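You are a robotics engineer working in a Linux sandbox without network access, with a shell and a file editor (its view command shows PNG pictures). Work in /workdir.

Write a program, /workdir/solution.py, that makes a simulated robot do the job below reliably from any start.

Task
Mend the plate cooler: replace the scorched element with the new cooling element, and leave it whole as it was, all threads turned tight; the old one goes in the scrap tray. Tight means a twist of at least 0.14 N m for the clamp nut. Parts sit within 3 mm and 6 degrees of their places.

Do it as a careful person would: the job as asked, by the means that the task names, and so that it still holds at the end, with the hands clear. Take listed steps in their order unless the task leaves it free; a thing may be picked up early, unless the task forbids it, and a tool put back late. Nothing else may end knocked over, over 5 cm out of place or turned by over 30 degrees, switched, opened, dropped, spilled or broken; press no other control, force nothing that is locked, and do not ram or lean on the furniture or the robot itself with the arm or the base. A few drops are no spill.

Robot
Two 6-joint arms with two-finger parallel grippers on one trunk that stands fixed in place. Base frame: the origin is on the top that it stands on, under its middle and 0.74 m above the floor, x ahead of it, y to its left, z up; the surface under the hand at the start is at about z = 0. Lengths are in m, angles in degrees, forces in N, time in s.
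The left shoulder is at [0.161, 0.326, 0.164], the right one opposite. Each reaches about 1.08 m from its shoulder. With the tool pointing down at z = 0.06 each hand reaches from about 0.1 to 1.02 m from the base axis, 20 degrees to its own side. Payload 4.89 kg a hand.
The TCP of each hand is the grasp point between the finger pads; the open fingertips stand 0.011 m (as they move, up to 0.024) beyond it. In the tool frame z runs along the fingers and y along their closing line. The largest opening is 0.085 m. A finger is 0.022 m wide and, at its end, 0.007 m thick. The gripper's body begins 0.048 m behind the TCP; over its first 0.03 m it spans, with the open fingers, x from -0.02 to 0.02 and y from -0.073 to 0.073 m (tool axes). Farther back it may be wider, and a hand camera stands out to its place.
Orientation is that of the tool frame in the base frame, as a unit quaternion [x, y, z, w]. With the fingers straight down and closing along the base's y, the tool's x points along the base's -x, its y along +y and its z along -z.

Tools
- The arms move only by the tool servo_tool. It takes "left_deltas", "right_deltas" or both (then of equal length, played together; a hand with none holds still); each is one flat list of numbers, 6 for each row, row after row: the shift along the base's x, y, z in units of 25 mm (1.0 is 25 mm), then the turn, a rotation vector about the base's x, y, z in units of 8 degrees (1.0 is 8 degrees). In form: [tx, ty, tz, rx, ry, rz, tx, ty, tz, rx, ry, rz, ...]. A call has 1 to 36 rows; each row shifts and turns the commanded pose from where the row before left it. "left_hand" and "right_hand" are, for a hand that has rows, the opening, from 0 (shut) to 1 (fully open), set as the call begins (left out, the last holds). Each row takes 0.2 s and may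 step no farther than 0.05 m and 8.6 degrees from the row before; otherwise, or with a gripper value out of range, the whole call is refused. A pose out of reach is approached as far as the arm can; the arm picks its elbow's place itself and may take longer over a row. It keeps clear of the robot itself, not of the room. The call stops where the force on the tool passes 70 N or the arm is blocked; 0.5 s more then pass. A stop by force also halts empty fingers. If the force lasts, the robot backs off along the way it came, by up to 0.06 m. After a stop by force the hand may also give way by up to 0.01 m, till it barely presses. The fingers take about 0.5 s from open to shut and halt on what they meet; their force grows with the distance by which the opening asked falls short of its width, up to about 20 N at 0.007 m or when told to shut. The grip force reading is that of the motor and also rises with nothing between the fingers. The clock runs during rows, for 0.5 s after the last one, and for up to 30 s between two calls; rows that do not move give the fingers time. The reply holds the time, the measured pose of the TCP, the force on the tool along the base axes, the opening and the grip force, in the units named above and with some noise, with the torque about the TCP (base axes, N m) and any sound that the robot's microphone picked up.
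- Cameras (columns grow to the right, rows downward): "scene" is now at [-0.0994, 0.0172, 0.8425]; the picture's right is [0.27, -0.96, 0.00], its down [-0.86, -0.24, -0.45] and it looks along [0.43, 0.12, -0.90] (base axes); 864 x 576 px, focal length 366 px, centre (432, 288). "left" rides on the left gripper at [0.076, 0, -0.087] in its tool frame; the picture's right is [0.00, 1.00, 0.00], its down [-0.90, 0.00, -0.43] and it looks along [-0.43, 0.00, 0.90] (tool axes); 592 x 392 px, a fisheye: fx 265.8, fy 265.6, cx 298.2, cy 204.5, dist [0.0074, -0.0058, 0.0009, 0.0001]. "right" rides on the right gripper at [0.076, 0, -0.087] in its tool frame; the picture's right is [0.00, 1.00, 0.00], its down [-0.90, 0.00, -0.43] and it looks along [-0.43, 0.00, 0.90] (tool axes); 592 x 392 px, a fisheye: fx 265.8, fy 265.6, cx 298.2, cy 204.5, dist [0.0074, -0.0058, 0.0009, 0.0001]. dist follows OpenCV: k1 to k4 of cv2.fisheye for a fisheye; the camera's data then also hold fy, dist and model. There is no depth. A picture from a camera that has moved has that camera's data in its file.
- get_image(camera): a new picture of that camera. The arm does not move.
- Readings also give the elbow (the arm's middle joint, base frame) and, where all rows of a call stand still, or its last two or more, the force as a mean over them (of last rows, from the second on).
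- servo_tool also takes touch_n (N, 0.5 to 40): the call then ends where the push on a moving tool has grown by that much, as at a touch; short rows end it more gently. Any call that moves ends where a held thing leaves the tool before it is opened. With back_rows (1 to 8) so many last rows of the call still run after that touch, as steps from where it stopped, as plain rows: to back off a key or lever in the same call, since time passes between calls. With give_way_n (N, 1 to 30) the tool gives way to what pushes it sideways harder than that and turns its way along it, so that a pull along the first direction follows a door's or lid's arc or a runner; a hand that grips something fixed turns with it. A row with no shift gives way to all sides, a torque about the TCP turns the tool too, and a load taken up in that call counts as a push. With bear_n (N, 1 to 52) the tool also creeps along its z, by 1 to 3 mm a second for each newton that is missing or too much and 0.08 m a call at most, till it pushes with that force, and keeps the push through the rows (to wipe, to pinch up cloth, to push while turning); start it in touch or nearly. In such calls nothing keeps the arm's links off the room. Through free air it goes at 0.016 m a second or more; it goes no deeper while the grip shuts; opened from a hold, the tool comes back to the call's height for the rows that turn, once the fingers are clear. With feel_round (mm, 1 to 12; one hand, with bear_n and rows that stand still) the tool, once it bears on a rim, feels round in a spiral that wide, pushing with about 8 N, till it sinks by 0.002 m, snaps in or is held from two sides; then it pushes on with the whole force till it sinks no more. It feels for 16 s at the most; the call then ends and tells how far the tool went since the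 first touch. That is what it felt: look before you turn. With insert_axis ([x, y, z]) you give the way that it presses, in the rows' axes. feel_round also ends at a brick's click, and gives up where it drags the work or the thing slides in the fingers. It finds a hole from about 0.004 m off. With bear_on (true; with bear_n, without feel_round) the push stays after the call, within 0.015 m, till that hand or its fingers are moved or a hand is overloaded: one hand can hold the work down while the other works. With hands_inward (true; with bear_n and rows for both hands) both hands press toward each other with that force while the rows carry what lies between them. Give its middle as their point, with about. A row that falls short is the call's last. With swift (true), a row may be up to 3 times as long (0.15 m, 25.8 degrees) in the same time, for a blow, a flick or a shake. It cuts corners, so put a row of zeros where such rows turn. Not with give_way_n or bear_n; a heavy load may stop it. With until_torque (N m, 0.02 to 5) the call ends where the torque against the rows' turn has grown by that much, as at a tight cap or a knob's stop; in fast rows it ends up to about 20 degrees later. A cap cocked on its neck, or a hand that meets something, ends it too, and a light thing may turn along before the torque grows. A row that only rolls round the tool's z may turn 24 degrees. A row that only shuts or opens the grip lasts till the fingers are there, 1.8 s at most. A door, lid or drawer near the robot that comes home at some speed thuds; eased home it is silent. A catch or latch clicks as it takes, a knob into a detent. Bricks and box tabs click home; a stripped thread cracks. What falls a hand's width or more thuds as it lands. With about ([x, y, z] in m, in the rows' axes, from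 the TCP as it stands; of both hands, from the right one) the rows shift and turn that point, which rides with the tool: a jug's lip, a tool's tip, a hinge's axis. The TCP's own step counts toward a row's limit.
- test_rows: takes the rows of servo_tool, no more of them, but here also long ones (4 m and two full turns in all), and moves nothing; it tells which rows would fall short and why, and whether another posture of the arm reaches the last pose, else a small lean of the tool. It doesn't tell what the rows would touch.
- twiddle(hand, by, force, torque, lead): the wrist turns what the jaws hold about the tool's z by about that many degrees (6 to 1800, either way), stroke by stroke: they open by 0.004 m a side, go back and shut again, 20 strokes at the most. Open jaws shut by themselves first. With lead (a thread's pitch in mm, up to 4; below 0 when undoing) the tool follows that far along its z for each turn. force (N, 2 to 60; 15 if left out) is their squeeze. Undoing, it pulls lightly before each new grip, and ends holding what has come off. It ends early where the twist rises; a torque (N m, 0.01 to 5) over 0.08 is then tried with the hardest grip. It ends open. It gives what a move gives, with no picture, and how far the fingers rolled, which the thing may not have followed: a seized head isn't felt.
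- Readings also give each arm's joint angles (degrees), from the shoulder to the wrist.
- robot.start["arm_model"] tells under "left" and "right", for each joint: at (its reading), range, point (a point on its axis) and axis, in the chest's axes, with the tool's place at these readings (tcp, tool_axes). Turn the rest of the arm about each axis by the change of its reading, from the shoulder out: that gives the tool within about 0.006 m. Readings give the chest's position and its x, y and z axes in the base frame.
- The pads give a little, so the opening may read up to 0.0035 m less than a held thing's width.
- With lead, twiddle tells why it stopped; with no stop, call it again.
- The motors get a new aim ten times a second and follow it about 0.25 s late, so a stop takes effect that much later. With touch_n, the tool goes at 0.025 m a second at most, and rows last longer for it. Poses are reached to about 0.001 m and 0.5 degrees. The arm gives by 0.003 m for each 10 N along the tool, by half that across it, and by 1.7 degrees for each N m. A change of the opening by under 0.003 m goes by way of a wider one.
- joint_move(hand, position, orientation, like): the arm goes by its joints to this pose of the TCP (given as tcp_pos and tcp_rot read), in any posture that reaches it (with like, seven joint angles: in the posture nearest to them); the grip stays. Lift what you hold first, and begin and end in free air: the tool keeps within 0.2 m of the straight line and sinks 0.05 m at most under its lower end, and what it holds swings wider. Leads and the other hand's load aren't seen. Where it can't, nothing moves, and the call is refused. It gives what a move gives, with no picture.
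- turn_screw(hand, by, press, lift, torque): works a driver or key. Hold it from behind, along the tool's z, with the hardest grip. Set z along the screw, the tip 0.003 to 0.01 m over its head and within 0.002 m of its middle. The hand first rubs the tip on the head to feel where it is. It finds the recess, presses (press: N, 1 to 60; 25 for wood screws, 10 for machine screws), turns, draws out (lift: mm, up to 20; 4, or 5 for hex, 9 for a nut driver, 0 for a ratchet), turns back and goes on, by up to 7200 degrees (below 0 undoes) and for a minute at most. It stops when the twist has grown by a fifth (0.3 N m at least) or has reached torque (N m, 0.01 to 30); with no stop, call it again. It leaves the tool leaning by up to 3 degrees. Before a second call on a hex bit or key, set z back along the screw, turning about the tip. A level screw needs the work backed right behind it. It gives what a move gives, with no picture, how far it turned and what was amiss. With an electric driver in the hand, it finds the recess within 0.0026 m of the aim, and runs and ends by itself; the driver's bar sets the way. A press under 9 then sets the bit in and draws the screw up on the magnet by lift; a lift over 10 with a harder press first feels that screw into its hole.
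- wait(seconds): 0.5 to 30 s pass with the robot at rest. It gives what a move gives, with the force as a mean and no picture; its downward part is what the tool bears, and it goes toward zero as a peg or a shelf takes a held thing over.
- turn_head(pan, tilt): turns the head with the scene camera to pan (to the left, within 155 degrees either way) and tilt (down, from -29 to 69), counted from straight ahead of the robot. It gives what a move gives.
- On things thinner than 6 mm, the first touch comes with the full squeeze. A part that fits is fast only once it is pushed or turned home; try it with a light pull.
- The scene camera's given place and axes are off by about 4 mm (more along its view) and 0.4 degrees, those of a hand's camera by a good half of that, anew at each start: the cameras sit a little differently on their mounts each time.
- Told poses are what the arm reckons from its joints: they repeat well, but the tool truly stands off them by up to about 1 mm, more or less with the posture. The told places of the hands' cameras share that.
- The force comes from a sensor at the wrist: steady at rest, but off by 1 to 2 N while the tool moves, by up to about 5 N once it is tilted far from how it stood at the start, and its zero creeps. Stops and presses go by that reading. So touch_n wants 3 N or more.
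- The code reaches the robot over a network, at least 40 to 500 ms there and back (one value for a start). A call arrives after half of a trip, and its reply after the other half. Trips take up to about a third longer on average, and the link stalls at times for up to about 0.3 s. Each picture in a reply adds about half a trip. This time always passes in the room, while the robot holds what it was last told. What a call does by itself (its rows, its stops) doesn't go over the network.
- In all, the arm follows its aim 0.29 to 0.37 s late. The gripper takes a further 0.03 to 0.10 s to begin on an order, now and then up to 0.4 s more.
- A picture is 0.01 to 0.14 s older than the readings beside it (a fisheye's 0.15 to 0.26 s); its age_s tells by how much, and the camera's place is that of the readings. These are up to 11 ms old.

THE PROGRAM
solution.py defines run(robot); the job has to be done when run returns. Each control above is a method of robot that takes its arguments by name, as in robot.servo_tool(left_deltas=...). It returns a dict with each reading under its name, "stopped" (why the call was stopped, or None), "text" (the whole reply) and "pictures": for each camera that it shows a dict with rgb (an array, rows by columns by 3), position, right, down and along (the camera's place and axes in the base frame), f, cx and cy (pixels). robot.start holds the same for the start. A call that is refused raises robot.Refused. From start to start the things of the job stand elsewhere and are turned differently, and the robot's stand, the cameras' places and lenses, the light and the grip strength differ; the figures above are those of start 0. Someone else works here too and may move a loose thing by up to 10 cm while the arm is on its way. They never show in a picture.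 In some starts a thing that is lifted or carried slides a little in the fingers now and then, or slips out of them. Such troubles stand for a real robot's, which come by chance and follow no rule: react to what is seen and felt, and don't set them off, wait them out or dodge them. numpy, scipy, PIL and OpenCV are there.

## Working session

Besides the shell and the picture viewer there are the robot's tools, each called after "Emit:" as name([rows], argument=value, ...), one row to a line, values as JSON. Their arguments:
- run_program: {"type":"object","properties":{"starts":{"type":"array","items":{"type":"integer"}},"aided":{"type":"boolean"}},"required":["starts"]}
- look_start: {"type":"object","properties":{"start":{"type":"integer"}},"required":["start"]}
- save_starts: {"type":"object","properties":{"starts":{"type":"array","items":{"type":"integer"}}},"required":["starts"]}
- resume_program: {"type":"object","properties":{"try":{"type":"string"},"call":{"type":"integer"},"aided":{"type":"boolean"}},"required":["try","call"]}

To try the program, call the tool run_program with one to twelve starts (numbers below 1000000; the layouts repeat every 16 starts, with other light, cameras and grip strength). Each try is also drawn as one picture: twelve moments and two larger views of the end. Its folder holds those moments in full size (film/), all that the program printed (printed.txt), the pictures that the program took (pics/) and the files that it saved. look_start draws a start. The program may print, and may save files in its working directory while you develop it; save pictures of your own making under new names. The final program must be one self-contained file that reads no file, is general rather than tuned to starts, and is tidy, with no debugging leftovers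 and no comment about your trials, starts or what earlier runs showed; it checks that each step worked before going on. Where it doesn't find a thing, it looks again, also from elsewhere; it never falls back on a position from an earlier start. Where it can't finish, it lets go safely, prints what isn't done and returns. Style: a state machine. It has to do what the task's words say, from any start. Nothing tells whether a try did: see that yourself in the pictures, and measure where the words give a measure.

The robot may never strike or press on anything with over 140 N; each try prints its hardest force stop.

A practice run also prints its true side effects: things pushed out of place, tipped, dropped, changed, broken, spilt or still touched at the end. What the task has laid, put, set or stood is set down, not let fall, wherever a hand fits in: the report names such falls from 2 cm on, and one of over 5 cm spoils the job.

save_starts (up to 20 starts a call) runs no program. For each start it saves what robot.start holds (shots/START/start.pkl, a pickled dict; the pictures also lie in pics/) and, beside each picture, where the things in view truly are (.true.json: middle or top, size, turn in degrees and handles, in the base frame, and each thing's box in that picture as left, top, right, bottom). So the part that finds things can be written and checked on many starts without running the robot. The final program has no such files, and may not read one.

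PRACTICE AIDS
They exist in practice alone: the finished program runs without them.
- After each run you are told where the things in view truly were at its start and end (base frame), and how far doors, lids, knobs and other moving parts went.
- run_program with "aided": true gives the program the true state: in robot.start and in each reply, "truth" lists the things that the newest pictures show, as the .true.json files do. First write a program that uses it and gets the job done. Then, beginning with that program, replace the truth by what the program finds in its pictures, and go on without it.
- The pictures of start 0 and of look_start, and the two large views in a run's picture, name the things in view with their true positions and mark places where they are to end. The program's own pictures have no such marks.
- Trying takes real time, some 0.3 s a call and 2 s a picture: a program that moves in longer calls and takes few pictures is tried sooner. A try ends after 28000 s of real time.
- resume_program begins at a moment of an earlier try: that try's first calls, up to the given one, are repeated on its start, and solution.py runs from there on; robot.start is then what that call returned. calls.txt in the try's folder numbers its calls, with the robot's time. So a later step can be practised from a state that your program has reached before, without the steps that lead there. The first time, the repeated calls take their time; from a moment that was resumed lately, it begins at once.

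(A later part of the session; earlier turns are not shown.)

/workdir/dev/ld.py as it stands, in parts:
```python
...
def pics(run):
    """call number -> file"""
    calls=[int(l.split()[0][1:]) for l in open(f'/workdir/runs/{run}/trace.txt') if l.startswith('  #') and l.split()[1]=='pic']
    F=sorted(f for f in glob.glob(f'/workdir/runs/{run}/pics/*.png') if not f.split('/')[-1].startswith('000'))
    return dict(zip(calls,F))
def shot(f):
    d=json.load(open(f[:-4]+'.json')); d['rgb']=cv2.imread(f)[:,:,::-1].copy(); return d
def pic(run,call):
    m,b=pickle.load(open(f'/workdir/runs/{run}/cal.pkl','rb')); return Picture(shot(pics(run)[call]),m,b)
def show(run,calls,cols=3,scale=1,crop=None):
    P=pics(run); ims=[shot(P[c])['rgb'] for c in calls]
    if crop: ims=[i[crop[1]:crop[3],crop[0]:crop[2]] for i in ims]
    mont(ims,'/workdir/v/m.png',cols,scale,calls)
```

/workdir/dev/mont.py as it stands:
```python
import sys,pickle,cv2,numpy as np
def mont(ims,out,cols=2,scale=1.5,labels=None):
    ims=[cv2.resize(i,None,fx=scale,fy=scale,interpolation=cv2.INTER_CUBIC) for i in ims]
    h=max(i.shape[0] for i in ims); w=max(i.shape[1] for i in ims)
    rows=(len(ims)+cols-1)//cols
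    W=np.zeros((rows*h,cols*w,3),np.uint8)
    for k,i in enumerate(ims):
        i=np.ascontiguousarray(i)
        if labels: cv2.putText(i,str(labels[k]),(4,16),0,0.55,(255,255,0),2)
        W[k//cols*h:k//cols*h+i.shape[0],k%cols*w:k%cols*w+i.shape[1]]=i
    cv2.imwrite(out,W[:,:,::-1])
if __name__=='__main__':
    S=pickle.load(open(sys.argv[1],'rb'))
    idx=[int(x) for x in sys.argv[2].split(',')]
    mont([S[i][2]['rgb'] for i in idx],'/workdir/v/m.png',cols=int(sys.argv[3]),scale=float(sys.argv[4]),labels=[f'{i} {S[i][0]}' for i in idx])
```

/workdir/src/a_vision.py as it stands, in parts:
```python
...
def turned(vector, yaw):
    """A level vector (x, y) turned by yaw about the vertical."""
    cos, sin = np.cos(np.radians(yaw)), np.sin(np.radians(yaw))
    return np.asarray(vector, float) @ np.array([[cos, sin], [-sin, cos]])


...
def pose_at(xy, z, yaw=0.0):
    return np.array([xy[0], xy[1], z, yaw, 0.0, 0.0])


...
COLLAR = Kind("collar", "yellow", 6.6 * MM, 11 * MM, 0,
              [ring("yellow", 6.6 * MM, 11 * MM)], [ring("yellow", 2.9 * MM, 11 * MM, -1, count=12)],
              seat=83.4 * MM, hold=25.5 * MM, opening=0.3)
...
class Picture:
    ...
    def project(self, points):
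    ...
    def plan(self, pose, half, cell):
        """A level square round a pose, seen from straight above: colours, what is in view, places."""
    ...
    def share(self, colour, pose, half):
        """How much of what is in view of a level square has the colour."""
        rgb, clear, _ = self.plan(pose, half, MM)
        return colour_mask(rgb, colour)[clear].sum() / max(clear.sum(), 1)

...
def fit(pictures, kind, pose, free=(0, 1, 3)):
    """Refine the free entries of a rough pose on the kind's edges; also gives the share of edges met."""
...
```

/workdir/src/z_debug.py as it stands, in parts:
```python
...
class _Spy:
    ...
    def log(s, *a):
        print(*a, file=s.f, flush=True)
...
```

```bash
cd /workdir; cat src/c_job.py
```

```text
# ---------------------------------------------------------------- the job

TRAVEL = 0.147              # the TCP above the board where a held part clears the whole cooler
OVERVIEW = 0.27
ASIDE = (0.40, -0.25, 0.33)  # where the right hand leaves the head camera's view free
MAP_CELL = 3 * MM
TRIES = 14                  # states that one step of the plan may take


@dataclass
class Grip:
    """How a part was grasped."""
    pose: np.ndarray
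    picture: Picture
    ahead: float            # of the TCP, across the fingers' closing line
    height: float           # of the TCP above its underside


@dataclass(eq=False)
class Part:
    kind: Kind
    place: str              # fitted, started (a nut on its thread), hand, aside, tray or astray
    stud: int = 0           # 1 or -1 for a part that belongs on one stud
    pose: np.ndarray = None  # where it was last known to be


class Job:
    """The state machine. Each state does one thing, checks it and returns the next state."""

    def __init__(self, robot):
        self.robot, self.arm = robot, Arm(robot)
        self.mount, self.board_colour = np.zeros(6), np.ones(3)
        self.cooler = None          # the pose of its underside; its z is the board's
        self.plate_offset = np.zeros(6)
        self.tray = None
        self.free = self.places = None  # a map of the bare board
        self.grip = None            # the held part's pose and picture as it was grasped, and its offset
        self.nuts = [Part(NUT, "fitted", stud) for stud in (-1, 1)]
        stack = self.nuts + [Part(COLLAR, "fitted", stud) for stud in (-1, 1)]
        stack += [Part(kind, "fitted") for kind in (GUARD, FAN, SINK)]
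        self.old, self.new = Part(OLD_ELEMENT, "fitted"), Part(NEW_ELEMENT, "astray")
        self.parts = stack + [self.old, self.new]
        self.plan = [(part, "aside") for part in stack] + [(self.old, "tray"), (self.new, "fitted")]
        self.plan += [(part, "fitted") for part in reversed(stack)]
        self.tries = 0

    @property
    def part(self):
        return self.plan[0][0]

    @property
    def floor(self):
        return self.cooler[2]

    def run(self):
        state = self.make_room
        while state:
            try:
                state = state()
            except Setback as setback:
                print(f"Trying again: {setback}.")
                if isinstance(setback, Slipped):
                    self.arm.load, self.part.place = None, "astray"
                    self.part.pose = pose_at(self.arm.position, self.floor, self.arm.yaw)
                state = self.next_step
            except (Stuck, self.robot.Refused) as trouble:
                print(f"Stopping: {trouble}.")
                state = self.give_up if state != self.give_up else None

    # ------------------------------------------------------------ getting about

    def travel(self, xy, yaw, height=TRAVEL, **options):
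        """Go over everything to a place, and there to a height above the board."""
        cruise = self.floor + max(TRAVEL, height)
        if self.arm.aim[2] < self.floor + TRAVEL - 2 * MM:
            self.arm.level(self.floor + TRAVEL, step=0.015)
        self.arm.move([*xy[:2], cruise], yaw, **options)
        if height < TRAVEL:
            self.arm.level(self.floor + height, step=0.02)
        if apart(self.arm.position, xy) > 5 * MM:
            raise Setback("the hand does not reach the place")

    def picture(self):
        self.arm.play([STILL])
        return Picture(self.robot.get_image(camera="right")["pictures"]["right"], self.mount, self.board_colour)

    def look_down_on(self, xy, yaw, height, **options):
        """A picture with the camera straight above a place, or as near to it as the arm reaches."""
        out = xy[:2] + turned((CAMERA_BACK, 0), yaw) - self.arm.axis
        out *= np.clip(np.hypot(*out), 0.35, REACH - 0.03) / np.hypot(*out)
        self.travel(self.arm.axis + out, yaw, height, **options)
        return self.picture()

    def probe(self, xy, top, leeway=6 * MM):
        """Feel with shut fingers for a face that should be at the height top. Gives its height, or None."""
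        tips = fingertips(0)
        self.travel(xy, self.cooler[3], top + tips + leeway - self.floor, opening=0.0)
        touch = self.arm.touch_down(top + tips - leeway)
        return None if touch is None else touch - tips

    def seat(self, part):
        offset = turned((part.stud * STUD_OFFSET,) * 2, self.cooler[3])
        return pose_at(self.cooler[:2] + offset, self.floor + part.kind.seat, self.cooler[3])

    # ------------------------------------------------------------ finding things

    def measure_cooler(self):
        """The cooler has play in its frame, so find its plate anew."""
        for height in (TRAVEL, TRAVEL + 0.04):
            picture = self.look_down_on(self.cooler, self.cooler[3], height)
            plate, support = fit([picture], PLATE, self.cooler + self.plate_offset)
            if support > 0.55:
                self.cooler = plate - self.plate_offset
                return picture
        raise Setback("the cooler's plate does not lie as it did")

    def outlooks(self, near):
        """Pictures from above a place, then from farther and farther round it."""
        yield self.look_down_on(near, self.cooler[3], OVERVIEW - 0.07, opening=0.0)
        for offset in ((-0.04, 0), (0, 0.18), (0, -0.2), (0.1, 0), (-0.12, 0)):
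            yield self.look_down_on(self.cooler[:2] + offset, 0, OVERVIEW)

    def find_tray(self):
        if self.tray is not None and self.see_tray(self.tray):
            return
        near = self.cooler if self.tray is None else self.tray
        for picture in self.outlooks(near):
            if any(self.arm.reaches(rough) and self.see_tray(rough)
                   for rough in picture.search(TRAY, near, 0.45, self.floor)[:2]):
                return
        raise Stuck("the scrap tray is not to be found")

    def see_tray(self, near):
        """Look from above for the tray's rim near a place. Gives the picture if it is there."""
        picture = self.look_down_on(near, self.cooler[3], 0.17)
        for rough in picture.search(TRAY, near, 0.15, self.floor):
            pose, support = fit([picture], TRAY, rough, range(6))
            if support > 0.65 and abs(pose[2] - self.floor) < 0.025:
                self.tray = pose
                return picture
        return None

    def sightings(self, picture, part, radius):
        """Rough poses of what may be the part, leaving out the other things of its colour."""
        others = [other.pose if other.place != "fitted" else self.seat(other) for other in self.parts
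                  if other is not part and other.kind is part.kind]
        for rough in picture.search(part.kind, part.pose, radius, part.pose[2]):
            pixel = picture.project(rough[:3] + [0, 0, part.kind.height / 2])
            if all(np.linalg.norm(picture.project(other[:3] + [0, 0, part.kind.height / 2]) - pixel) > 8
                   for other in others):
                yield rough

    def measure(self, pictures, kind, rough, free):
        """The best fit of a rough pose, or None; the rough yaw says little for some kinds."""
        turns = range(0, 90, 15) if kind.spot else (0, 90) if kind.symmetry == 180 else (0,)
        fits = [fit(pictures, kind, rough + [0, 0, 0, turn, 0, 0], free) for turn in turns]
        pose, support = max(fits, key=lambda result: result[1])
        return pose if support > 0.55 else None

    def find(self, part):
        """Search for a loose part and measure, from two sides, where and how high it lies."""
        kind = part.kind
        for outlook in self.outlooks(part.pose):
            for rough in self.sightings(outlook, part, 0.45):
                if kind is NEW_ELEMENT and apart(rough, self.cooler) < 0.07 or not self.arm.reaches(rough):
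                    continue
                pictures = [self.look_down_on(rough[:2] + turned((-0.02, side), self.cooler[3]), self.cooler[3], TRAVEL)
                            for side in (-0.04, 0.04)]
                seen = [picture.search(kind, rough, 0.04, rough[2]) for picture in pictures]
                if all(seen):
                    pose = self.measure(pictures, kind, triangulate(pictures, kind, seen[0][0], seen[1][0]), (0, 1, 2, 3))
                    if pose is not None:
                        part.pose, part.place = pose, "aside"
                        return
        raise Stuck(f"the {kind.name} is not to be found")

    # ------------------------------------------------------------ room on the board

    def block(self, pose, half_x, half_y):
        inside = abs(turned(self.places - pose[:2], -self.cooler[3])) < (half_x, half_y)
        self.free &= ~inside.all(axis=-1)

    def bare_spot(self, kind):
        """The nearest place on the bare board with room for the part, the fingers and the hand."""
        room = np.array([kind.half + 14 * MM, kind.opening * FULL_OPENING / 2 + 22 * MM])
        cells = 2 * np.ceil(room / MAP_CELL).astype(int) + 1
        fits = cv2.erode(self.free.astype(np.uint8), np.ones(cells, np.uint8), borderValue=0) > 0
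        offset = turned(self.places - self.cooler[:2], -self.cooler[3])
        fits &= (abs(offset[..., 1]) > 0.125) & (offset[..., 0] > -0.03) & (offset[..., 0] < 0.145)
        fits &= np.linalg.norm(self.places - self.arm.axis, axis=-1) < REACH - 0.04
        if not fits.any():
            raise Stuck(f"there is no room for the {kind.name} on the board")
        nearest = np.linalg.norm(offset[fits], axis=-1).argmin()
        return pose_at(self.places[fits][nearest], self.floor, self.cooler[3]), room

    def grasp_yaw(self, part):
        """The yaw at which the hand keeps best clear of the things round a part."""
        kind, half = part.kind, part.kind.opening * FULL_OPENING / 2
        hand = [(x, side * y, z) for side in (-1, 1) for x in (-12 * MM, 0, 12 * MM)
                for y, z in ((half, -0.022), (half + 9 * MM, -0.022), (half + 25 * MM, 0.01), (0.045, 0.04), (0.075, 0.04))]
        hand = np.array(hand + [(-x, y, 0.055) for x in (0.05, 0.08, 0.11) for y in (-0.03, 0, 0.03)])
        things = [(self.cooler, 0.035, NUT.seat + NUT.height), (self.cooler, 0.063, PLATE.height),
                  (self.tray, TRAY.half, TRAY.height)]
        things += [(other.pose, other.kind.half + 2 * MM, other.kind.height)
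                   for other in self.parts if other is not part and other.place == "aside"]

        def cost(yaw):
            points = placed(hand, pose_at(part.pose, part.pose[2] + kind.hold, yaw))
            hits = sum(((abs(turned(points[:, :2] - pose[:2], -pose[3])) < size).all(axis=1)
                        & (points[:, 2] < pose[2] + height)).sum() for pose, size, height in things)
            return hits + abs(yaw - self.cooler[3]) / 200

        yaws = part.pose[3] + np.arange(-360, 360, kind.symmetry or 15) if kind.symmetry else self.cooler[3] + np.arange(-180, 195, 15)
        return min((yaw for yaw in yaws if -100 < yaw < 185), key=cost)

    # ------------------------------------------------------------ states: getting ready

    def make_room(self):
        reading = swing_left_arm_back(self.robot)
        if reading["stopped"]:
            raise Stuck("the left arm cannot make room")
        self.arm.move(ASIDE, 0, opening=0.0)
        return self.find_cooler

    def find_cooler(self):
        """Look for the blue guard with the head camera, and from above for its two red nuts."""
        middle = pose_at((0.4, 0.1), 0.0)
        for pan, tilt in ((20, 65), (0, 55), (45, 55), (-30, 55)):
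            self.robot.turn_head(pan=pan, tilt=tilt)
            shot = self.robot.get_image(camera="scene")["pictures"]["scene"]
            scene = Picture(shot, board=Picture(shot).usual_colour(middle, 0.3))
            for rough in scene.search(GUARD, middle, 0.55, GUARD.seat):
                if scene.share("red", rough, 0.06) > 0.01 and self.arm.reaches(rough) and self.see_cooler(rough):
                    return self.calibrate
            self.arm.move(ASIDE, 0)
        raise Stuck("the cooler is not to be found")

    def see_cooler(self, rough):
        self.cooler = pose_at(rough, 0.0)
        self.board_colour = np.ones(3)
        self.board_colour = self.look_down_on(rough, 0, OVERVIEW).usual_colour(self.cooler, 0.13)
        picture = self.picture()
        for guard in picture.search(GUARD, rough, 0.06, rough[2]):
            guard, support = fit([picture], GUARD, guard, (0, 1, 2, 3))
            nuts = picture.search(NUT, guard, 0.045, guard[2] - GUARD.seat + NUT.seat)
            if support > 0.6 and len(nuts) == 2:
                across = nuts[0] - nuts[1]
                quarters = np.round((np.degrees(np.arctan2(across[1], across[0])) - 45 - guard[3]) / 90)
                self.cooler = pose_at(guard, guard[2] - GUARD.seat, wrapped(guard[3] + 90 * quarters, 180))
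                return True
        self.cooler = None
        return False

    def calibrate(self):
        """Find the hand camera's true place from views of the cooler, and the guard's height by touch."""
        guard, pictures, poses = self.cooler + [0, 0, GUARD.seat, 0, 0, 0], [], []
        views = [(0, (-0.02, side), 0.19) for side in (0.1, -0.1)]
        views += [(yaw, offset, height) for yaw in (-90, 0, 90, 180)
                  for offset, height in (((0, 0), 0.155), ((-0.08, 0), 0.21))]
        for yaw, offset, height in views:
            picture = self.look_down_on(guard[:2] + turned(offset, yaw), yaw, height)
            for rough in picture.search(GUARD, guard, 0.02, guard[2])[:1]:
                pose, support = fit([picture], GUARD, pose_at(rough, guard[2], guard[3]), (0, 1, 2, 3))
                if support > 0.6:
                    pictures.append(picture)
                    poses.append(pose)
        if len(pictures) < 7:
            raise Setback("the guard was not seen from all sides")
        guard = np.mean(poses, axis=0)
        top = self.probe(guard, guard[2] + GUARD.height, leeway=14 * MM)
        if top is None:
            raise Setback("the guard was not felt")
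        mount, cooler, miss = fit_mount(pictures, poses, top)
        if miss > 0.4:
            raise Setback("the views of the cooler do not agree")
        self.mount, self.cooler = mount, cooler
        self.measure_cooler()
        self.cooler, self.plate_offset = cooler, self.cooler - cooler
        return self.survey

    def survey(self):
        """Find the scrap tray and the new element, and map the bare board."""
        picture = self.look_down_on(self.cooler[:2] - (0.02, 0), 0, OVERVIEW + 0.03)
        rgb, clear, self.places = picture.plan(self.cooler, 0.42, MAP_CELL)
        self.free = cv2.medianBlur((colour_mask(cv2.blur(rgb, (3, 3)), "board") & clear).astype(np.uint8), 3) > 0
        self.find_tray()
        self.new.pose = self.cooler.copy()
        self.find(self.new)
        self.block(self.tray, 0.065, 0.065)
        self.block(self.new.pose, 0.05, 0.06)
        return self.next_step

    # ------------------------------------------------------------ states: the plan

    def next_step(self):
        while self.plan and self.part.place == self.plan[0][1]:
            print(f"{self.part.kind.name}: {self.part.place}")
            self.plan.pop(0)
            self.tries = 0
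        self.tries += 1
        if self.tries > TRIES:
            raise Stuck("the same step has failed again and again")
        if self.free is None or self.new.pose is None:
            return self.find_cooler
        if not self.plan:
            return self.inspect
        part, goal = self.plan[0]
        if part.place == "hand":
            onward = {"aside": self.lay_aside, "tray": self.scrap, "fitted": self.fit_on}
            return self.start_nut if part.kind is NUT and goal == "fitted" else onward[goal]
        if part.place == "fitted":
            return self.unscrew if part.kind is NUT else self.lift_off
        return self.run_down if part.place == "started" else self.pick_up

    def go_round(self, kind, pose, yaw):
        """Bring the open fingers down round a part."""
        z = pose[2] + kind.hold
        self.travel(pose, yaw, z + kind.height + 4 * MM - self.floor, opening=kind.opening)
        if self.arm.level(z, step=5 * MM, touch_n=6) and self.arm.position[2] > z + 2 * MM:
            raise Setback(f"the fingers met something on their way round the {kind.name}")

    def take(self, pose):
        """The fingers are shut on the part, which lies at the pose."""
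        ahead = turned(pose[:2] - self.arm.position[:2], -self.arm.heading)[0]
        held = pose_at(self.arm.position[:2] + turned((ahead, 0), self.arm.heading), pose[2], self.arm.heading)
        self.grip = Grip(held, self.picture(), ahead, self.arm.position[2] - pose[2])
        self.arm.load, self.part.place = self.part.kind, "hand"

    def unscrew(self):
        arm = self.arm
        self.measure_cooler()
        nut = self.seat(self.part)
        self.travel(nut, self.cooler[3])
        low, high = arm.yaw_limits()
        self.go_round(NUT, nut, low)
        for _ in range(12):
            arm.grasp(NUT)
            arm.roll(high - low)
            if not self.thread_holds():
                self.take(pose_at(arm.position, arm.position[2] - NUT.hold))
                arm.level(self.floor + TRAVEL, step=0.008)
                return self.next_step
            nut[2] += PITCH * (high - low) / 360
            arm.level(nut[2] + NUT.hold)
            arm.roll(low - high, wait=1, opening=0.36)
        raise Setback("the nut does not come off")

    def thread_holds(self):
        """Draw the held nut up, a little at a time, till its thread is felt to hold it."""
        for _ in range(3):
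            self.arm.level(self.arm.aim[2] + 2 * MM, settle=3)
            if self.arm.pull > 1.7:
                return True
        return False

    def lift_off(self):
        kind = self.part.kind
        if kind is OLD_ELEMENT:
            self.find_tray()
        self.measure_cooler()
        pose = self.seat(self.part)
        self.go_round(kind, pose, pose[3])
        self.arm.grasp(kind)
        self.take(pose)
        self.arm.level(self.floor + TRAVEL, step=0.007)
        return self.next_step

    def set_down(self, spot, yaw, leeway):
        """Lower the held part till it is borne, and let go."""
        part, z = self.part, spot[2] + self.grip.height
        self.arm.level(z + leeway, step=0.02)
        touch = self.arm.touch_down(z - 0.015)
        if touch is None:
            raise Setback(f"nothing bears the {part.kind.name}")
        part.pose = pose_at(self.arm.position[:2] + turned((self.grip.ahead, 0), yaw), spot[2], yaw)
        self.arm.release(part.kind)
        return touch - z

    def lay_aside(self):
        part = self.part
        spot, room = self.bare_spot(part.kind)
        self.block(spot, part.kind.half + 4 * MM, part.kind.half + 4 * MM)
        self.travel(spot, spot[3])
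        if self.picture().share("board", spot - [*turned((part.kind.half / 2, 0), spot[3]), 0, 0, 0, 0], part.kind.half) < 0.8:
            self.block(spot, *room)
            raise Setback("something lies on the spot")
        self.set_down(spot, spot[3], 0.012)
        part.place = "aside"
        return self.next_step

    def scrap(self):
        yaw = self.cooler[3]
        if not self.see_tray(self.tray):
            self.lay_aside()
            self.find_tray()
            return self.next_step
        self.travel(self.tray, yaw)
        self.set_down(self.tray + [0, 0, 4 * MM, 0, 0, 0], yaw, 0.025)
        self.old.place = "tray" if self.in_tray() else "astray"
        return self.next_step

    def in_tray(self):
        picture = self.see_tray(self.tray)
        return bool(picture and picture.search(OLD_ELEMENT, self.tray, 0.037, self.tray[2] + 4 * MM))

    def pick_up(self):
        part, kind = self.part, self.part.kind
        if part.place == "astray":
            self.find(part)
        yaw = self.grasp_yaw(part)
        self.travel(part.pose, yaw, TRAVEL if kind.symmetry else 0.1, opening=kind.opening)
        picture = self.picture()
        rough = next(self.sightings(picture, part, 0.012), None)
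        pose = None if rough is None else self.measure([picture], kind, pose_at(rough, *part.pose[2:4]), (0, 1, 3))
        if pose is None or apart(pose, part.pose) > 8 * MM or abs(wrapped(pose[3] - part.pose[3], kind.symmetry or 360)) > 8:
            part.place = "astray"
            raise Setback(f"the {kind.name} does not lie where it did")
        yaw += wrapped(pose[3] - part.pose[3], 90)
        part.pose, part.place = pose, "astray"
        self.arm.move([*pose[:2], pose[2] + kind.hold + kind.height + 4 * MM], yaw, step=0.02, settle=1)
        if self.arm.level(pose[2] + kind.hold, step=5 * MM, touch_n=6) and self.arm.position[2] > pose[2] + kind.hold + 2 * MM:
            raise Setback(f"the fingers met something on their way round the {kind.name}")
        self.arm.grasp(kind)
        self.take(pose)
        return self.next_step

    def bring_over(self, yaw, rim):
        """Bring the held part over its seat, just above a rim. Tells whether it is still held as it was grasped."""
        kind, seat = self.part.kind, self.seat(self.part)
        spot = seat[:2] - turned((self.grip.ahead, 0), yaw)
        height = rim + self.grip.height + 6 * MM
        if kind is NEW_ELEMENT:
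            self.travel(spot + turned((0.06, 0), yaw), yaw)
        else:
            self.travel(spot, yaw, height)
        if slide(self.grip.picture, self.picture(), kind, self.grip.pose) > 1.2 and self.tries < TRIES - 5:
            print(f"The {kind.name} has slid in the fingers.")
            return False
        if kind is NEW_ELEMENT:
            self.travel(spot, yaw, height)
        return True

    def feel_for_hole(self):
        self.arm.play([STILL] * 3, bear_n=6, feel_round=3)

    def fit_on(self):
        arm, part, kind = self.arm, self.part, self.part.kind
        seat = self.seat(part)
        rim = kind.seat + kind.height if kind is NEW_ELEMENT else STUD_TOP
        if not self.bring_over(seat[3], rim):
            return self.lay_aside
        home = seat[2] + self.grip.height
        arm.touch_down(home - 3 * MM, force=4)
        if arm.position[2] > home + 1.5 * MM:
            self.feel_for_hole()
            arm.touch_down(home - 3 * MM, force=4)
        if arm.position[2] > home + 3 * MM:
            print(f"The {kind.name} does not go home.")
            arm.level(self.floor + TRAVEL, step=0.007)
            return self.lay_aside
        arm.release(kind)
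        part.place = "fitted"
        if not self.sits_well(part):
            return self.lift_off
        return self.next_step

    def sits_well(self, part):
        """Check a fitted part by the height of its top or, for a collar, by sight."""
        kind, top = part.kind, self.seat(part)[2] + part.kind.height
        felt = top if kind is COLLAR else self.probe(self.seat(part), top)
        picture = self.measure_cooler()
        if kind is COLLAR and picture.share("yellow", self.seat(part) + [0, 0, kind.height, 0, 0, 0], kind.half) < 0.25:
            felt = None
        if felt is None or abs(felt - top) > 1.5 * MM:
            print(f"The {kind.name} does not sit well.")
            return False
        return True

    def start_nut(self):
        """Set the nut on its stud and turn it till a pull shows that the thread has taken it."""
        arm = self.arm
        self.travel(self.seat(self.part), arm.yaw)
        low, high = arm.yaw_limits()
        if not self.bring_over(high, STUD_TOP):
            return self.lay_aside
        on_rim = self.floor + STUD_TOP + self.grip.height
        arm.touch_down(on_rim - 8 * MM)
        if arm.position[2] > on_rim - 1.3 * MM:
            self.feel_for_hole()
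        for _ in range(3):
            z = arm.position[2]
            arm.level(z - MM)
            arm.roll(low - high, until_torque=0.08)
            if self.thread_holds():
                arm.level(z - MM)
                arm.load, self.part.place = None, "started"
                return self.next_step
            arm.roll(high - arm.yaw)
            arm.touch_down(on_rim - 8 * MM)
        print("The nut does not take the thread.")
        return self.lay_aside

    def run_down(self):
        """Turn a started nut down in long, light strokes, then tight."""
        arm, seat = self.arm, self.seat(self.part)
        low, high = arm.yaw_limits()
        if apart(arm.position, seat) > 3 * MM or arm.position[2] > seat[2] + NUT.hold + 8 * MM:
            self.go_round(NUT, seat + [0, 0, 2 * MM, 0, 0, 0], high)
        for _ in range(9):
            arm.roll(high - arm.yaw, wait=1, opening=0.36)
            arm.move([*seat[:2], max(arm.aim[2] - PITCH * (high - low) / 360, seat[2] + NUT.hold)])
            arm.grasp(NUT, opening=0.2)
            if arm.roll(low - high, until_torque=0.08):
                break
        if not any(arm.tighten() for _ in range(4)):
            raise Setback("the nut does not get tight")
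        self.part.place = "fitted"
        return self.next_step if self.sits_well(self.part) else self.unscrew

    # ------------------------------------------------------------ states: the end

    def inspect(self):
        """Try both nuts once more and see that the old element still lies in the tray."""
        for nut in self.nuts:
            self.go_round(NUT, self.seat(nut), self.cooler[3])
            if not any(self.arm.tighten() for _ in range(2)):
                raise Setback("a nut is not tight")
        self.find_tray()
        if not self.in_tray():
            self.old.place = "astray"
            self.plan.append((self.old, "tray"))
            raise Setback("the scorched element is not in the tray")
        print("The cooler is mended.")
        return self.withdraw

    def give_up(self):
        doings = {"aside": "take off the", "tray": "scrap the", "fitted": "fit the"}
        left = [f"{doings[goal]} {part.kind.name}" for part, goal in self.plan]
        print("Not done:", ", ".join(left + ["the last check"]) + ".")
        if self.arm.load:
            self.travel(self.part.pose if self.part.pose is not None else self.arm.aim, self.cooler[3])
            self.set_down(self.cooler, self.cooler[3], 0.03)
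        return self.withdraw

    def withdraw(self):
        self.arm.level(max(self.arm.aim[2], OVERVIEW), step=0.015)


def run(robot):
    Job(robot).run()
```

```bash
cd /workdir; cat dev/ld.py; ls runs; grep -n "PRINT\|STATE\|share\|slide" runs/012_start2/trace.txt | tail -60
```

```text
import sys,pickle,json,glob,time; sys.path.insert(0,'/workdir'); sys.path.insert(0,'/workdir/dev')
import numpy as np, cv2
exec(open('/workdir/src/a_vision.py').read())
from mont import mont
np.set_printoptions(suppress=True,precision=2,linewidth=200)
K=np.array([1000,1000,1000,1,1,1])
def pics(run):
    """call number -> file"""
    calls=[int(l.split()[0][1:]) for l in open(f'/workdir/runs/{run}/trace.txt') if l.startswith('  #') and l.split()[1]=='pic']
    F=sorted(f for f in glob.glob(f'/workdir/runs/{run}/pics/*.png') if not f.split('/')[-1].startswith('000'))
    return dict(zip(calls,F))
def shot(f):
    d=json.load(open(f[:-4]+'.json')); d['rgb']=cv2.imread(f)[:,:,::-1].copy(); return d
def pic(run,call):
    m,b=pickle.load(open(f'/workdir/runs/{run}/cal.pkl','rb')); return Picture(shot(pics(run)[call]),m,b)
def show(run,calls,cols=3,scale=1,crop=None):
    P=pics(run); ims=[shot(P[c])['rgb'] for c in calls]
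    if crop: ims=[i[crop[1]:crop[3],crop[0]:crop[2]] for i in ims]
    mont(ims,'/workdir/v/m.png',cols,scale,calls)
002_start1
003_start0
004_start0
005_start0
006_start0
006_start5
007_start0
007_start5
008_start5
009_start0
009_start1
009_start14
009_start3
009_start5
009_start9
010_start2
010_start7
011_start17
011_start2
011_start7
012_start17
012_start2
012_start7
559:    slide collar 0.20
569:    share yellow 0.10
570:PRINT The collar does not sit well.
571:STATE lift_off collar call=426 real=724
583:STATE fit_on collar call=436 real=735
588:    slide collar 12.00
589:PRINT The collar has slid in the fingers.
590:STATE lay_aside collar call=440 real=738
595:    share board 1.00
599:STATE pick_up collar call=447 real=746
612:STATE fit_on collar call=457 real=755
618:    slide collar 0.15
628:    share yellow 0.11
629:PRINT The collar does not sit well.
630:STATE lift_off collar call=470 real=777
642:STATE fit_on collar call=480 real=788
647:    slide collar 12.00
648:PRINT The collar has slid in the fingers.
649:STATE lay_aside collar call=484 real=791
654:    share board 1.00
658:STATE pick_up collar call=491 real=800
671:STATE fit_on collar call=501 real=808
677:    slide collar 0.20
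687:    share yellow 0.08
688:PRINT The collar does not sit well.
689:STATE lift_off collar call=514 real=829
701:STATE fit_on collar call=524 real=840
706:    slide collar 12.00
716:    share yellow 0.10
717:PRINT The collar does not sit well.
718:STATE lift_off collar call=536 real=858
730:STATE fit_on collar call=546 real=868
735:    slide collar 12.00
745:    share yellow 0.11
746:PRINT The collar does not sit well.
747:STATE lift_off collar call=558 real=885
759:STATE fit_on collar call=568 real=897
764:    slide collar 12.00
774:    share yellow 0.12
775:PRINT The collar does not sit well.
776:STATE lift_off collar call=580 real=916
788:STATE fit_on collar call=590 real=926
793:    slide collar 12.00
803:    share yellow 0.14
804:PRINT The collar does not sit well.
805:STATE lift_off collar call=602 real=949
817:STATE fit_on collar call=612 real=960
822:    slide collar 12.00
830:    share yellow 0.11
831:PRINT The collar does not sit well.
832:STATE lift_off collar call=622 real=971
844:STATE fit_on collar call=632 real=982
849:    slide collar 12.00
857:    share yellow 0.09
858:PRINT The collar does not sit well.
859:STATE lift_off collar call=642 real=992
871:PRINT Stopping: the same step has failed again and again.
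872:STATE give_up collar call=652 real=1002
873:PRINT Not done: fit the collar, fit the clamp nut, fit the clamp nut, the last check.
878:STATE withdraw collar call=656 real=1010
```

```bash
cd /workdir; cat > dev/x.py <<'E'
from ld import *
P=pics('012_start2'); print([c for c in P if 400<c<445])
ims=[]
for r,c in (('012_start2',426),('012_start7',437)):
    P=pics(r); c=min(P,key=lambda k:abs(k-c)); print(c)
    ims.append(shot(P[c])['rgb'])
ims=[cv2.resize(i[40:240,200:400],None,fx=3,fy=3,interpolation=cv2.INTER_CUBIC) for i in ims]
cv2.imwrite('/workdir/v/m.png',np.hstack(ims)[:,:,::-1])
E
python dev/x.py
```

```text
[404, 408, 413, 418, 426, 429, 435, 440, 444]
426
437
```

View /workdir/v/m.png

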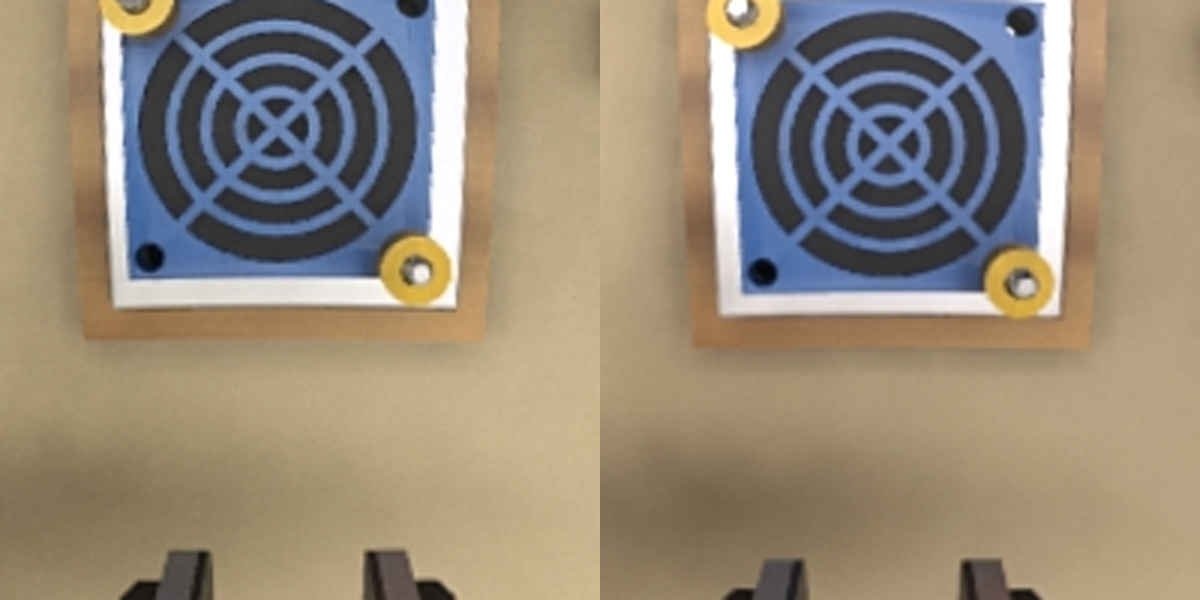

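```bash
cd /workdir; grep -n "share yellow" runs/012_start{2,7}/trace.txt | head -4;  grep -n "share yellow" runs/012_start7/trace.txt | head -3; cat > dev/x.py <<'E'
from ld import *
for r,c in (('012_start2',426),('012_start7',437)):
    p=pic(r,c)
    st=pickle.load(open(sorted(glob.glob(f'/workdir/runs/{r}/state_*.pkl'))[-1],'rb'))
    co=st['cooler']; print(co*K)
    for s in (-1,1):
        pose=pose_at(co[:2]+turned((s*.025,)*2,co[3]),co[2]+COLLAR.seat+COLLAR.height)
        rgb,clear,_=p.plan(pose,0.0066,0.001)
        l=np.log(rgb+.025); 
        print(s,p.share('yellow',pose,.0066), 'light',l[2,6,1],'red',l[2,6,0]-l[2,6,1],'blue',l[2,6,2]-l[2,6,1], p.project(pose[:3]))
        print(fit([p],COLLAR,pose-[0,0,COLLAR.height,0,0,0],(0,1))[0]*K, fit([p],COLLAR,pose-[0,0,COLLAR.height,0,0,0],(0,1))[1])
E
python dev/x.py
```

```text
runs/012_start2/trace.txt:539:    share yellow 0.34
runs/012_start2/trace.txt:569:    share yellow 0.10
runs/012_start2/trace.txt:628:    share yellow 0.11
runs/012_start2/trace.txt:687:    share yellow 0.08
564:    share yellow 0.35
592:    share yellow 0.08
649:    share yellow 0.10Traceback (most recent call last):
  File "/workdir/dev/x.py", line 4, in <module>
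    st=pickle.load(open(sorted(glob.glob(f'/workdir/runs/{r}/state_*.pkl'))[-1],'rb'))
                        ~~~~~~~~~~~~~~~~~~~~~~~~~~~~~~~~~~~~~~~~~~~~~~~~~~~^^^^
IndexError: list index out of range
```

```bash
cd /workdir; ls runs/012_start2 runs/012_start2/* | head -30; grep -n "fit_mount" runs/012_start{2,7}/trace.txt; sed -n 560,570p runs/012_start2/trace.txt
```

```text
runs/012_start2/cal.pkl
runs/012_start2/calls.txt
runs/012_start2/film.png
runs/012_start2/printed.txt
runs/012_start2/solution.py
runs/012_start2/trace.txt

runs/012_start2:
cal.pkl
calls.txt
film
film.png
pics
printed.txt
solution.py
trace.txt

runs/012_start2/film:
00_0s.png
01_32s.png
02_72s.png
03_107s.png
04_160s.png
05_223s.png
06_283s.png
07_391s.png
08_538s.png
09_673s.png
10_787s.png
11_904s.png
runs/012_start2/trace.txt:82:    fit_mount [1.18, 3.15, -4.59, 0.22, -0.15, -0.06] [300.78, 171.7, 11.5, 0.12, 0.0, 0.0] 0.19
runs/012_start7/trace.txt:82:    fit_mount [1.82, 1.72, -7.41, 0.03, -0.2, 0.04] [250.95, 119.45, 11.2, 0.13, 0.0, 0.0] 0.17
  #419 t=628 servo 9r d=[  0.2   0.1 -26.5   0.1] {'touch_n': 4} p=[275.7 147.7 137.3] F=[0.9, 0.0, 0.7] Tz=0.03 w=12.1 g=21.2 stopped in row 4 (right hand): the force on the tool changed by as much as was asked; the commanded pose now lies on the row's line, as far along as t 
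  #420 t=632 servo 3r d=[0. 0. 0. 0.] {'bear_n': 6, 'feel_round': 3} p=[275.8 146.8 120.4] F=[1.1, -0.1, 1.3] Tz=0.03 w=12.1 g=20.4 stopped in row 3 (right hand): it sank and bears again, or is held from two sides; the commanded pose is now the measured one ['the right tool went since the first touch: [0.0001, -0.0007, -0.0166]']
  #421 t=633 servo 1r d=[ 0.   0.  -2.9 -0. ] {'touch_n': 4} p=[275.7 146.8 120.5] F=[1.0, 0.1, 1.6] Tz=0.03 w=12.1 g=20.6 stopped in row 1 (right hand): the force on the tool changed by as much as was asked; the commanded pose now lies on the row's line, as far along as t 
  #422 t=634 servo 1r d=[0. 0. 0. 0.] {'right_hand': 0.3} p=[275.7 146.8 120.4] F=[0.9, -0.1, -0.3] Tz=0.02 w=25.5 g=0.0  
  #423 t=635 servo 3r d=[ 0.  0. 38. -0.]  p=[275.2 146.4 158.4] F=[1.0, 0.4, -1.0] Tz=0.01 w=25.5 g=0.1  
  #424 t=637 servo 4r d=[101.2  26.5   0.   -0. ]  p=[376.8 173.5 158.2] F=[0.8, -0.4, -0.8] Tz=0.01 w=25.5 g=0.1  
  #425 t=638 servo 1r d=[0. 0. 0. 0.]  p=[376.6 173.5 158.4] F=[0.9, -0.2, -0.2] Tz=0.0 w=25.5 g=0.0  
  #426 pic heatsink:[300,172,54],-90.0,0 squarefan:[300,172,76],-90.0,0 filterguard:[300,171,90],-90.0,0 studcollar:[326,196,100],-66.0,0 studcollar:[275,147,100],-25.0,0
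    fit plate [300.53, 172.61, 11.5, 0.01, 0.0, 0.0] 1.00
    share yellow 0.10
PRINT The collar does not sit well.
```

```bash
cd /workdir; cat > dev/x.py <<'E'
from ld import *
for r,c,co in (('012_start2',426,pose_at((.3007,.172),.0115)),('012_start7',437,pose_at((.251,.1195),.0112))):
    p=pic(r,c)
    for s in (-1,1):
        pose=pose_at(co[:2]+turned((s*.025,)*2,co[3]),co[2]+COLLAR.seat+COLLAR.height)
        rgb,clear,_=p.plan(pose,0.0066,0.001)
        l=np.log(rgb+.025); 
        print(s,p.share('yellow',pose,.0066), 'light',l[2,6,1],'red',l[2,6,0]-l[2,6,1],'blue',l[2,6,2]-l[2,6,1], p.project(pose[:3]))
        f=fit([p],COLLAR,pose-[0,0,COLLAR.height,0,0,0],(0,1)); print(f[0]*K,f[1], pose*K)
        f=fit([p],COLLAR,pose-[0,0,COLLAR.height,0,0,0],(0,1,2)); print(f[0]*K,f[1])
E
python dev/x.py
```

```text
-1 0.09333333333333334 light 0.1907849 red 0.040739894 blue -0.36675507 [243.52  39.11]
[276.3  147.98  94.9    0.     0.     0.  ] 0.525 [275.7 147.  105.9   0.    0.    0. ]
[276.87 148.45  97.54   0.     0.     0.  ] 0.5
1 0.3511111111111111 light 0.07368253 red 0.06851451 blue -0.49318093 [337.27 129.26]
[325.68 197.4   94.9    0.     0.     0.  ] 0.85 [325.7 197.  105.9   0.    0.    0. ]
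[325.96 197.65  93.61   0.     0.     0.  ] 0.775
-1 0.06222222222222222 light 0.38735053 red 0.02514571 blue -0.3823987 [248.89  44.02]
[226.14  93.71  94.6    0.     0.     0.  ] 0.55 [226.   94.5 105.6   0.    0.    0. ]
[226.71  94.29  97.3    0.     0.     0.  ] 0.6
1 0.3333333333333333 light 0.12675038 red 0.07096316 blue -0.5192033 [340.81 133.33]
[276.21 143.65  94.6    0.     0.     0.  ] 0.8 [276.  144.5 105.6   0.    0.    0. ]
[276.67 144.08  92.25   0.     0.     0.  ] 0.75
```

```bash
cd /workdir; grep -n "STATE lift_off guard" -A 22 runs/012_start17/trace.txt | cut -c1-330; echo; grep -n "#286 " -A 22 runs/012_start7/trace.txt | cut -c1-330; cat runs/012_start17/printed.txt
```

```text
280:STATE lift_off guard call=209 real=474
281-  #210 t=376 servo 9r d=[ -0.1  -0.3 121.7   0.1]  p=[368.  296.2 158.3] F=[0.4, 0.7, 0.5] Tz=0.01 w=25.5 g=0.0  
282-  #211 t=378 servo 5r d=[   6.4 -126.6   -0.    -0. ]  p=[374.6 168.9 157.7] F=[0.2, 0.7, 0.3] Tz=0.02 w=25.5 g=0.0  
283-  #212 t=379 servo 1r d=[0. 0. 0. 0.]  p=[374.5 169.1 157.6] F=[0.5, 0.3, 0.7] Tz=0.01 w=25.5 g=0.1  
284-  #213 pic studcollar:[369,296,17],-53.0,0
285-    fit plate [298.42, 169.08, 11.2, -0.14, 0.0, 0.0] 1.00
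286-  #214 t=381 servo 3r d=[-76.2  -0.1   0.4  -0.3] {'right_hand': 0.85} p=[297.9 169.2 158. ] F=[1.5, 1.1, 0.3] Tz=0.01 w=72.8 g=0.1  
287-  #215 t=382 servo 2r d=[  0.1  -0.1 -39.   -0.2]  p=[298.  169.5 119.3] F=[0.5, 1.3, 0.6] Tz=0.02 w=72.8 g=0.1  
288-  #216 t=384 servo 3r d=[  0.1  -0.2 -13.5  -0.2] {'touch_n': 6} p=[298.3 168.9 105.4] F=[0.3, 1.1, 0.6] Tz=0.02 w=72.8 g=0.0  
289-  #217 t=386 servo 1r d=[0. 0. 0. 0.] {'right_hand': 0.0} p=[298.3 169.  105.8] F=[0.3, 0.6, 1.6] Tz=0.01 w=59.3 g=44.2  
290-  #218 t=387 servo 1r d=[0. 0. 0. 0.]  p=[298.3 169.  105.8] F=[0.5, 1.2, 1.2] Tz=0.01 w=59.3 g=45.0  
291-  #219 pic heatsink:[299,170,54],-90.0,0 squarefan:[299,169,76],-90.0,0 filterguard:[299,169,90],-90.0,0
292-  #220 t=390 servo 8r d=[-0.   0.  52.6 -0.2]  p=[297.9 168.6 156.8] F=[0.6, 1.3, 0.4] Tz=0.01 w=0.0 g=31.9 stopped in row 8 (right hand): the held thing left the tool; the commanded pose is now the measured one 
293-PRINT Trying again: the guard has slipped out of the fingers.
294-STATE pick_up guard call=220 real=486
295-  #221 t=392 servo 4r d=[76.   0.  54.4  0.8] {'right_hand': 0.0} p=[373.5 168.3 210.8] F=[0.8, 1.1, 0.2] Tz=0.02 w=0.0 g=32.0  
296-  #222 t=393 servo 1r d=[0. 0. 0. 0.]  p=[373.5 168.4 210.8] F=[0.6, 0.8, 0.3] Tz=0.01 w=0.0 g=31.8  
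297-  #223 pic filterguard:[294,186,103],-85.0,26
298-    search guard [([304.5, 162.5,  11.2,   0. ]), ([301.1, 209.7,  11.2,  10. ])]
299-  #224 t=395 servo 3r d=[-13.1 -45.9 -52.7  -0.1]  p=[360.7 123.  158.1] F=[0.4, 0.6, 0.3] Tz=0.02 w=0.0 g=31.9  
300-  #225 t=396 servo 1r d=[0. 0. 0. 0.]  p=[360.6 123.  158. ] F=[0.6, 0.7, 0.5] Tz=0.02 w=0.0 g=32.4  
301-  #226 pic 
302-  #227 t=398 servo 3r d=[-0.1 79.7  0.1 -0.1]  p=[361.  202.5 158.2] F=[-0.5, 1.0, 1.4] Tz=0.0 w=0.0 g=32.0  

384:  #286 t=460 servo 1r d=[0. 0. 0. 0.] {'right_hand': 0.0} p=[215.8 309.7  43.2] F=[-0.2, -0.4, -0.1] Tz=0.01 w=39.9 g=33.4  
385-  #287 t=461 servo 1r d=[0. 0. 0. 0.]  p=[215.8 309.7  43.2] F=[-0.3, -0.4, 0.0] Tz=0.01 w=39.9 g=33.3  
386-  #288 pic 
387-STATE fit_on new element call=288 real=546
388-  #289 t=464 servo 8r d=[  0.1  -0.1 115.1   0. ]  p=[215.4 309.2 158.7] F=[0.1, -0.5, -0.9] Tz=0.0 w=39.9 g=33.5  
389-  #290 t=466 servo 8r d=[  95.9 -190.4   -0.2    0.4]  p=[311.9 118.8 158.4] F=[-0.2, -0.1, -0.5] Tz=0.03 w=39.9 g=34.4  
390-  #291 t=467 servo 1r d=[0. 0. 0. 0.]  p=[311.7 119.2 158.3] F=[0.0, -0.3, -0.1] Tz=0.03 w=39.9 g=33.5  
391-  #292 pic coolingelement:[311,119,138],-89.0,1
392-    slide new element 4.63
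393-PRINT The new element has slid in the fingers.
394-STATE lay_aside new element call=292 real=552
395-  #293 t=469 servo 8r d=[ 73.7 210.7  -0.1  -0.1]  p=[329.9 172.2 158.8] F=[-0.2, -0.1, -0.8] Tz=0.02 w=0.0 g=27.0 stopped in row 4 (right hand): the held thing left the tool; the commanded pose is now the measured one ['heard: thud']
396-PRINT Trying again: the new element has slipped out of the fingers.
397-STATE pick_up new element call=293 real=553
398-  #294 t=471 servo 4r d=[76.   0.3 52.4 -0.1] {'right_hand': 0.0} p=[406.2 172.2 210.9] F=[-0.8, 0.0, -0.2] Tz=0.01 w=0.0 g=27.2  
399-  #295 t=472 servo 1r d=[0. 0. 0. 0.]  p=[406.2 172.2 211. ] F=[-0.7, -0.4, -0.5] Tz=0.01 w=0.0 g=27.0  
400-  #296 pic coolingelement:[333,150,13],-94.0,0
401-    search new element [([334.7, 149.8,  11.2,   0. ]), ([483.8, 310.7,  11.2,  10. ]), ([483.5, 279.3,  11.2,   0. ]), ([245.6,  85.8,  11.2,   0. ])]
402-  #297 t=474 servo 3r d=[-15.3 -62.3 -52.8  -0.1]  p=[390.5 109.2 158.9] F=[0.0, -0.3, -0.2] Tz=0.0 w=0.0 g=27.1  
403-  #298 t=475 servo 1r d=[0. 0. 0. 0.]  p=[390.4 109.4 158.8] F=[0.4, -0.4, -0.2] Tz=-0.01 w=0.0 g=27.2  
404-  #299 pic 
405-  #300 t=476 servo 3r d=[-0.1 80.5 -0.4 -0. ]  p=[390.4 190.3 158. ] F=[-0.3, -0.4, -0.2] Tz=0.0 w=0.0 g=27.0  
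406-  #301 t=477 servo 1r d=[0. 0. 0. 0.]  p=[390.6 189.8 158.1] F=[-0.4, -0.5, -0.1] Tz=0.01 w=0.0 g=27.3  
[220] Trying again: the guard has slipped out of the fingers.
[280] Stopping: the guard is not to be found.
[280] Not done: take off the guard, take off the fan, take off the heat sink, scrap the scorched element, fit the new element, fit the heat sink, fit the fan, fit the guard, fit the collar, fit the collar, fit the clamp nut, fit the clamp nut, the last check.
end t=460 calls=281 real=549
```

```bash
cd /workdir; cat > dev/x.py <<'E'
from ld import *
P=pics('012_start17'); c=[k for k in P if 212<k<240]; print(c)
show('012_start17',c[:4],2,1)
E
python dev/x.py
```

```text
[213, 219, 223, 226, 229, 232, 235, 238]
```

View /workdir/v/m.png

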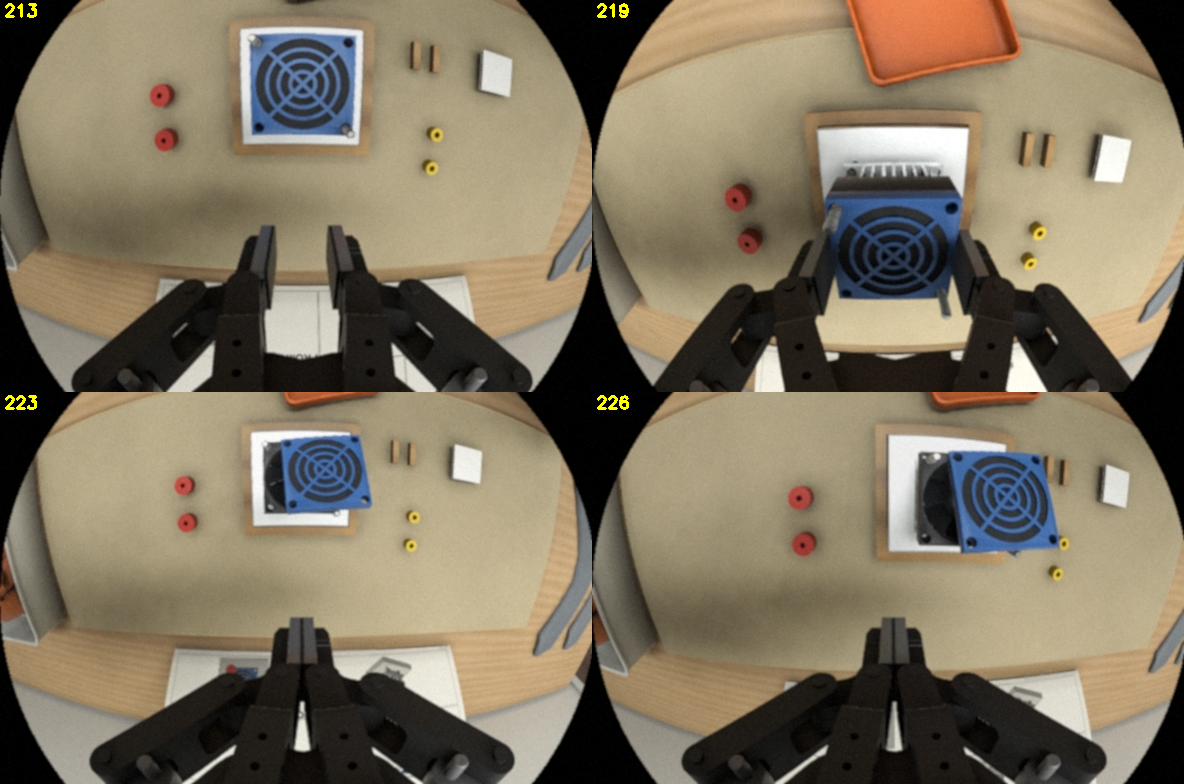

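```bash
cd /workdir; grep -n "slide" runs/012_start{2,7}/trace.txt | head -20; cat > dev/x.py <<'E'
from ld import *
show('012_start7',[288,292],2,3,(200,150,400,350))
E
python dev/x.py
```

```text
runs/012_start2/trace.txt:393:    slide new element 0.12
runs/012_start2/trace.txt:429:    slide heat sink 0.06
runs/012_start2/trace.txt:462:    slide fan 0.06
runs/012_start2/trace.txt:495:    slide guard 0.10
runs/012_start2/trace.txt:529:    slide collar 0.10
runs/012_start2/trace.txt:559:    slide collar 0.20
runs/012_start2/trace.txt:588:    slide collar 12.00
runs/012_start2/trace.txt:618:    slide collar 0.15
runs/012_start2/trace.txt:647:    slide collar 12.00
runs/012_start2/trace.txt:677:    slide collar 0.20
runs/012_start2/trace.txt:706:    slide collar 12.00
runs/012_start2/trace.txt:735:    slide collar 12.00
runs/012_start2/trace.txt:764:    slide collar 12.00
runs/012_start2/trace.txt:793:    slide collar 12.00
runs/012_start2/trace.txt:822:    slide collar 12.00
runs/012_start2/trace.txt:849:    slide collar 12.00
runs/012_start7/trace.txt:392:    slide new element 4.63
runs/012_start7/trace.txt:426:    slide new element 0.95
runs/012_start7/trace.txt:462:    slide heat sink 0.15
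runs/012_start7/trace.txt:493:    slide fan 0.07
```

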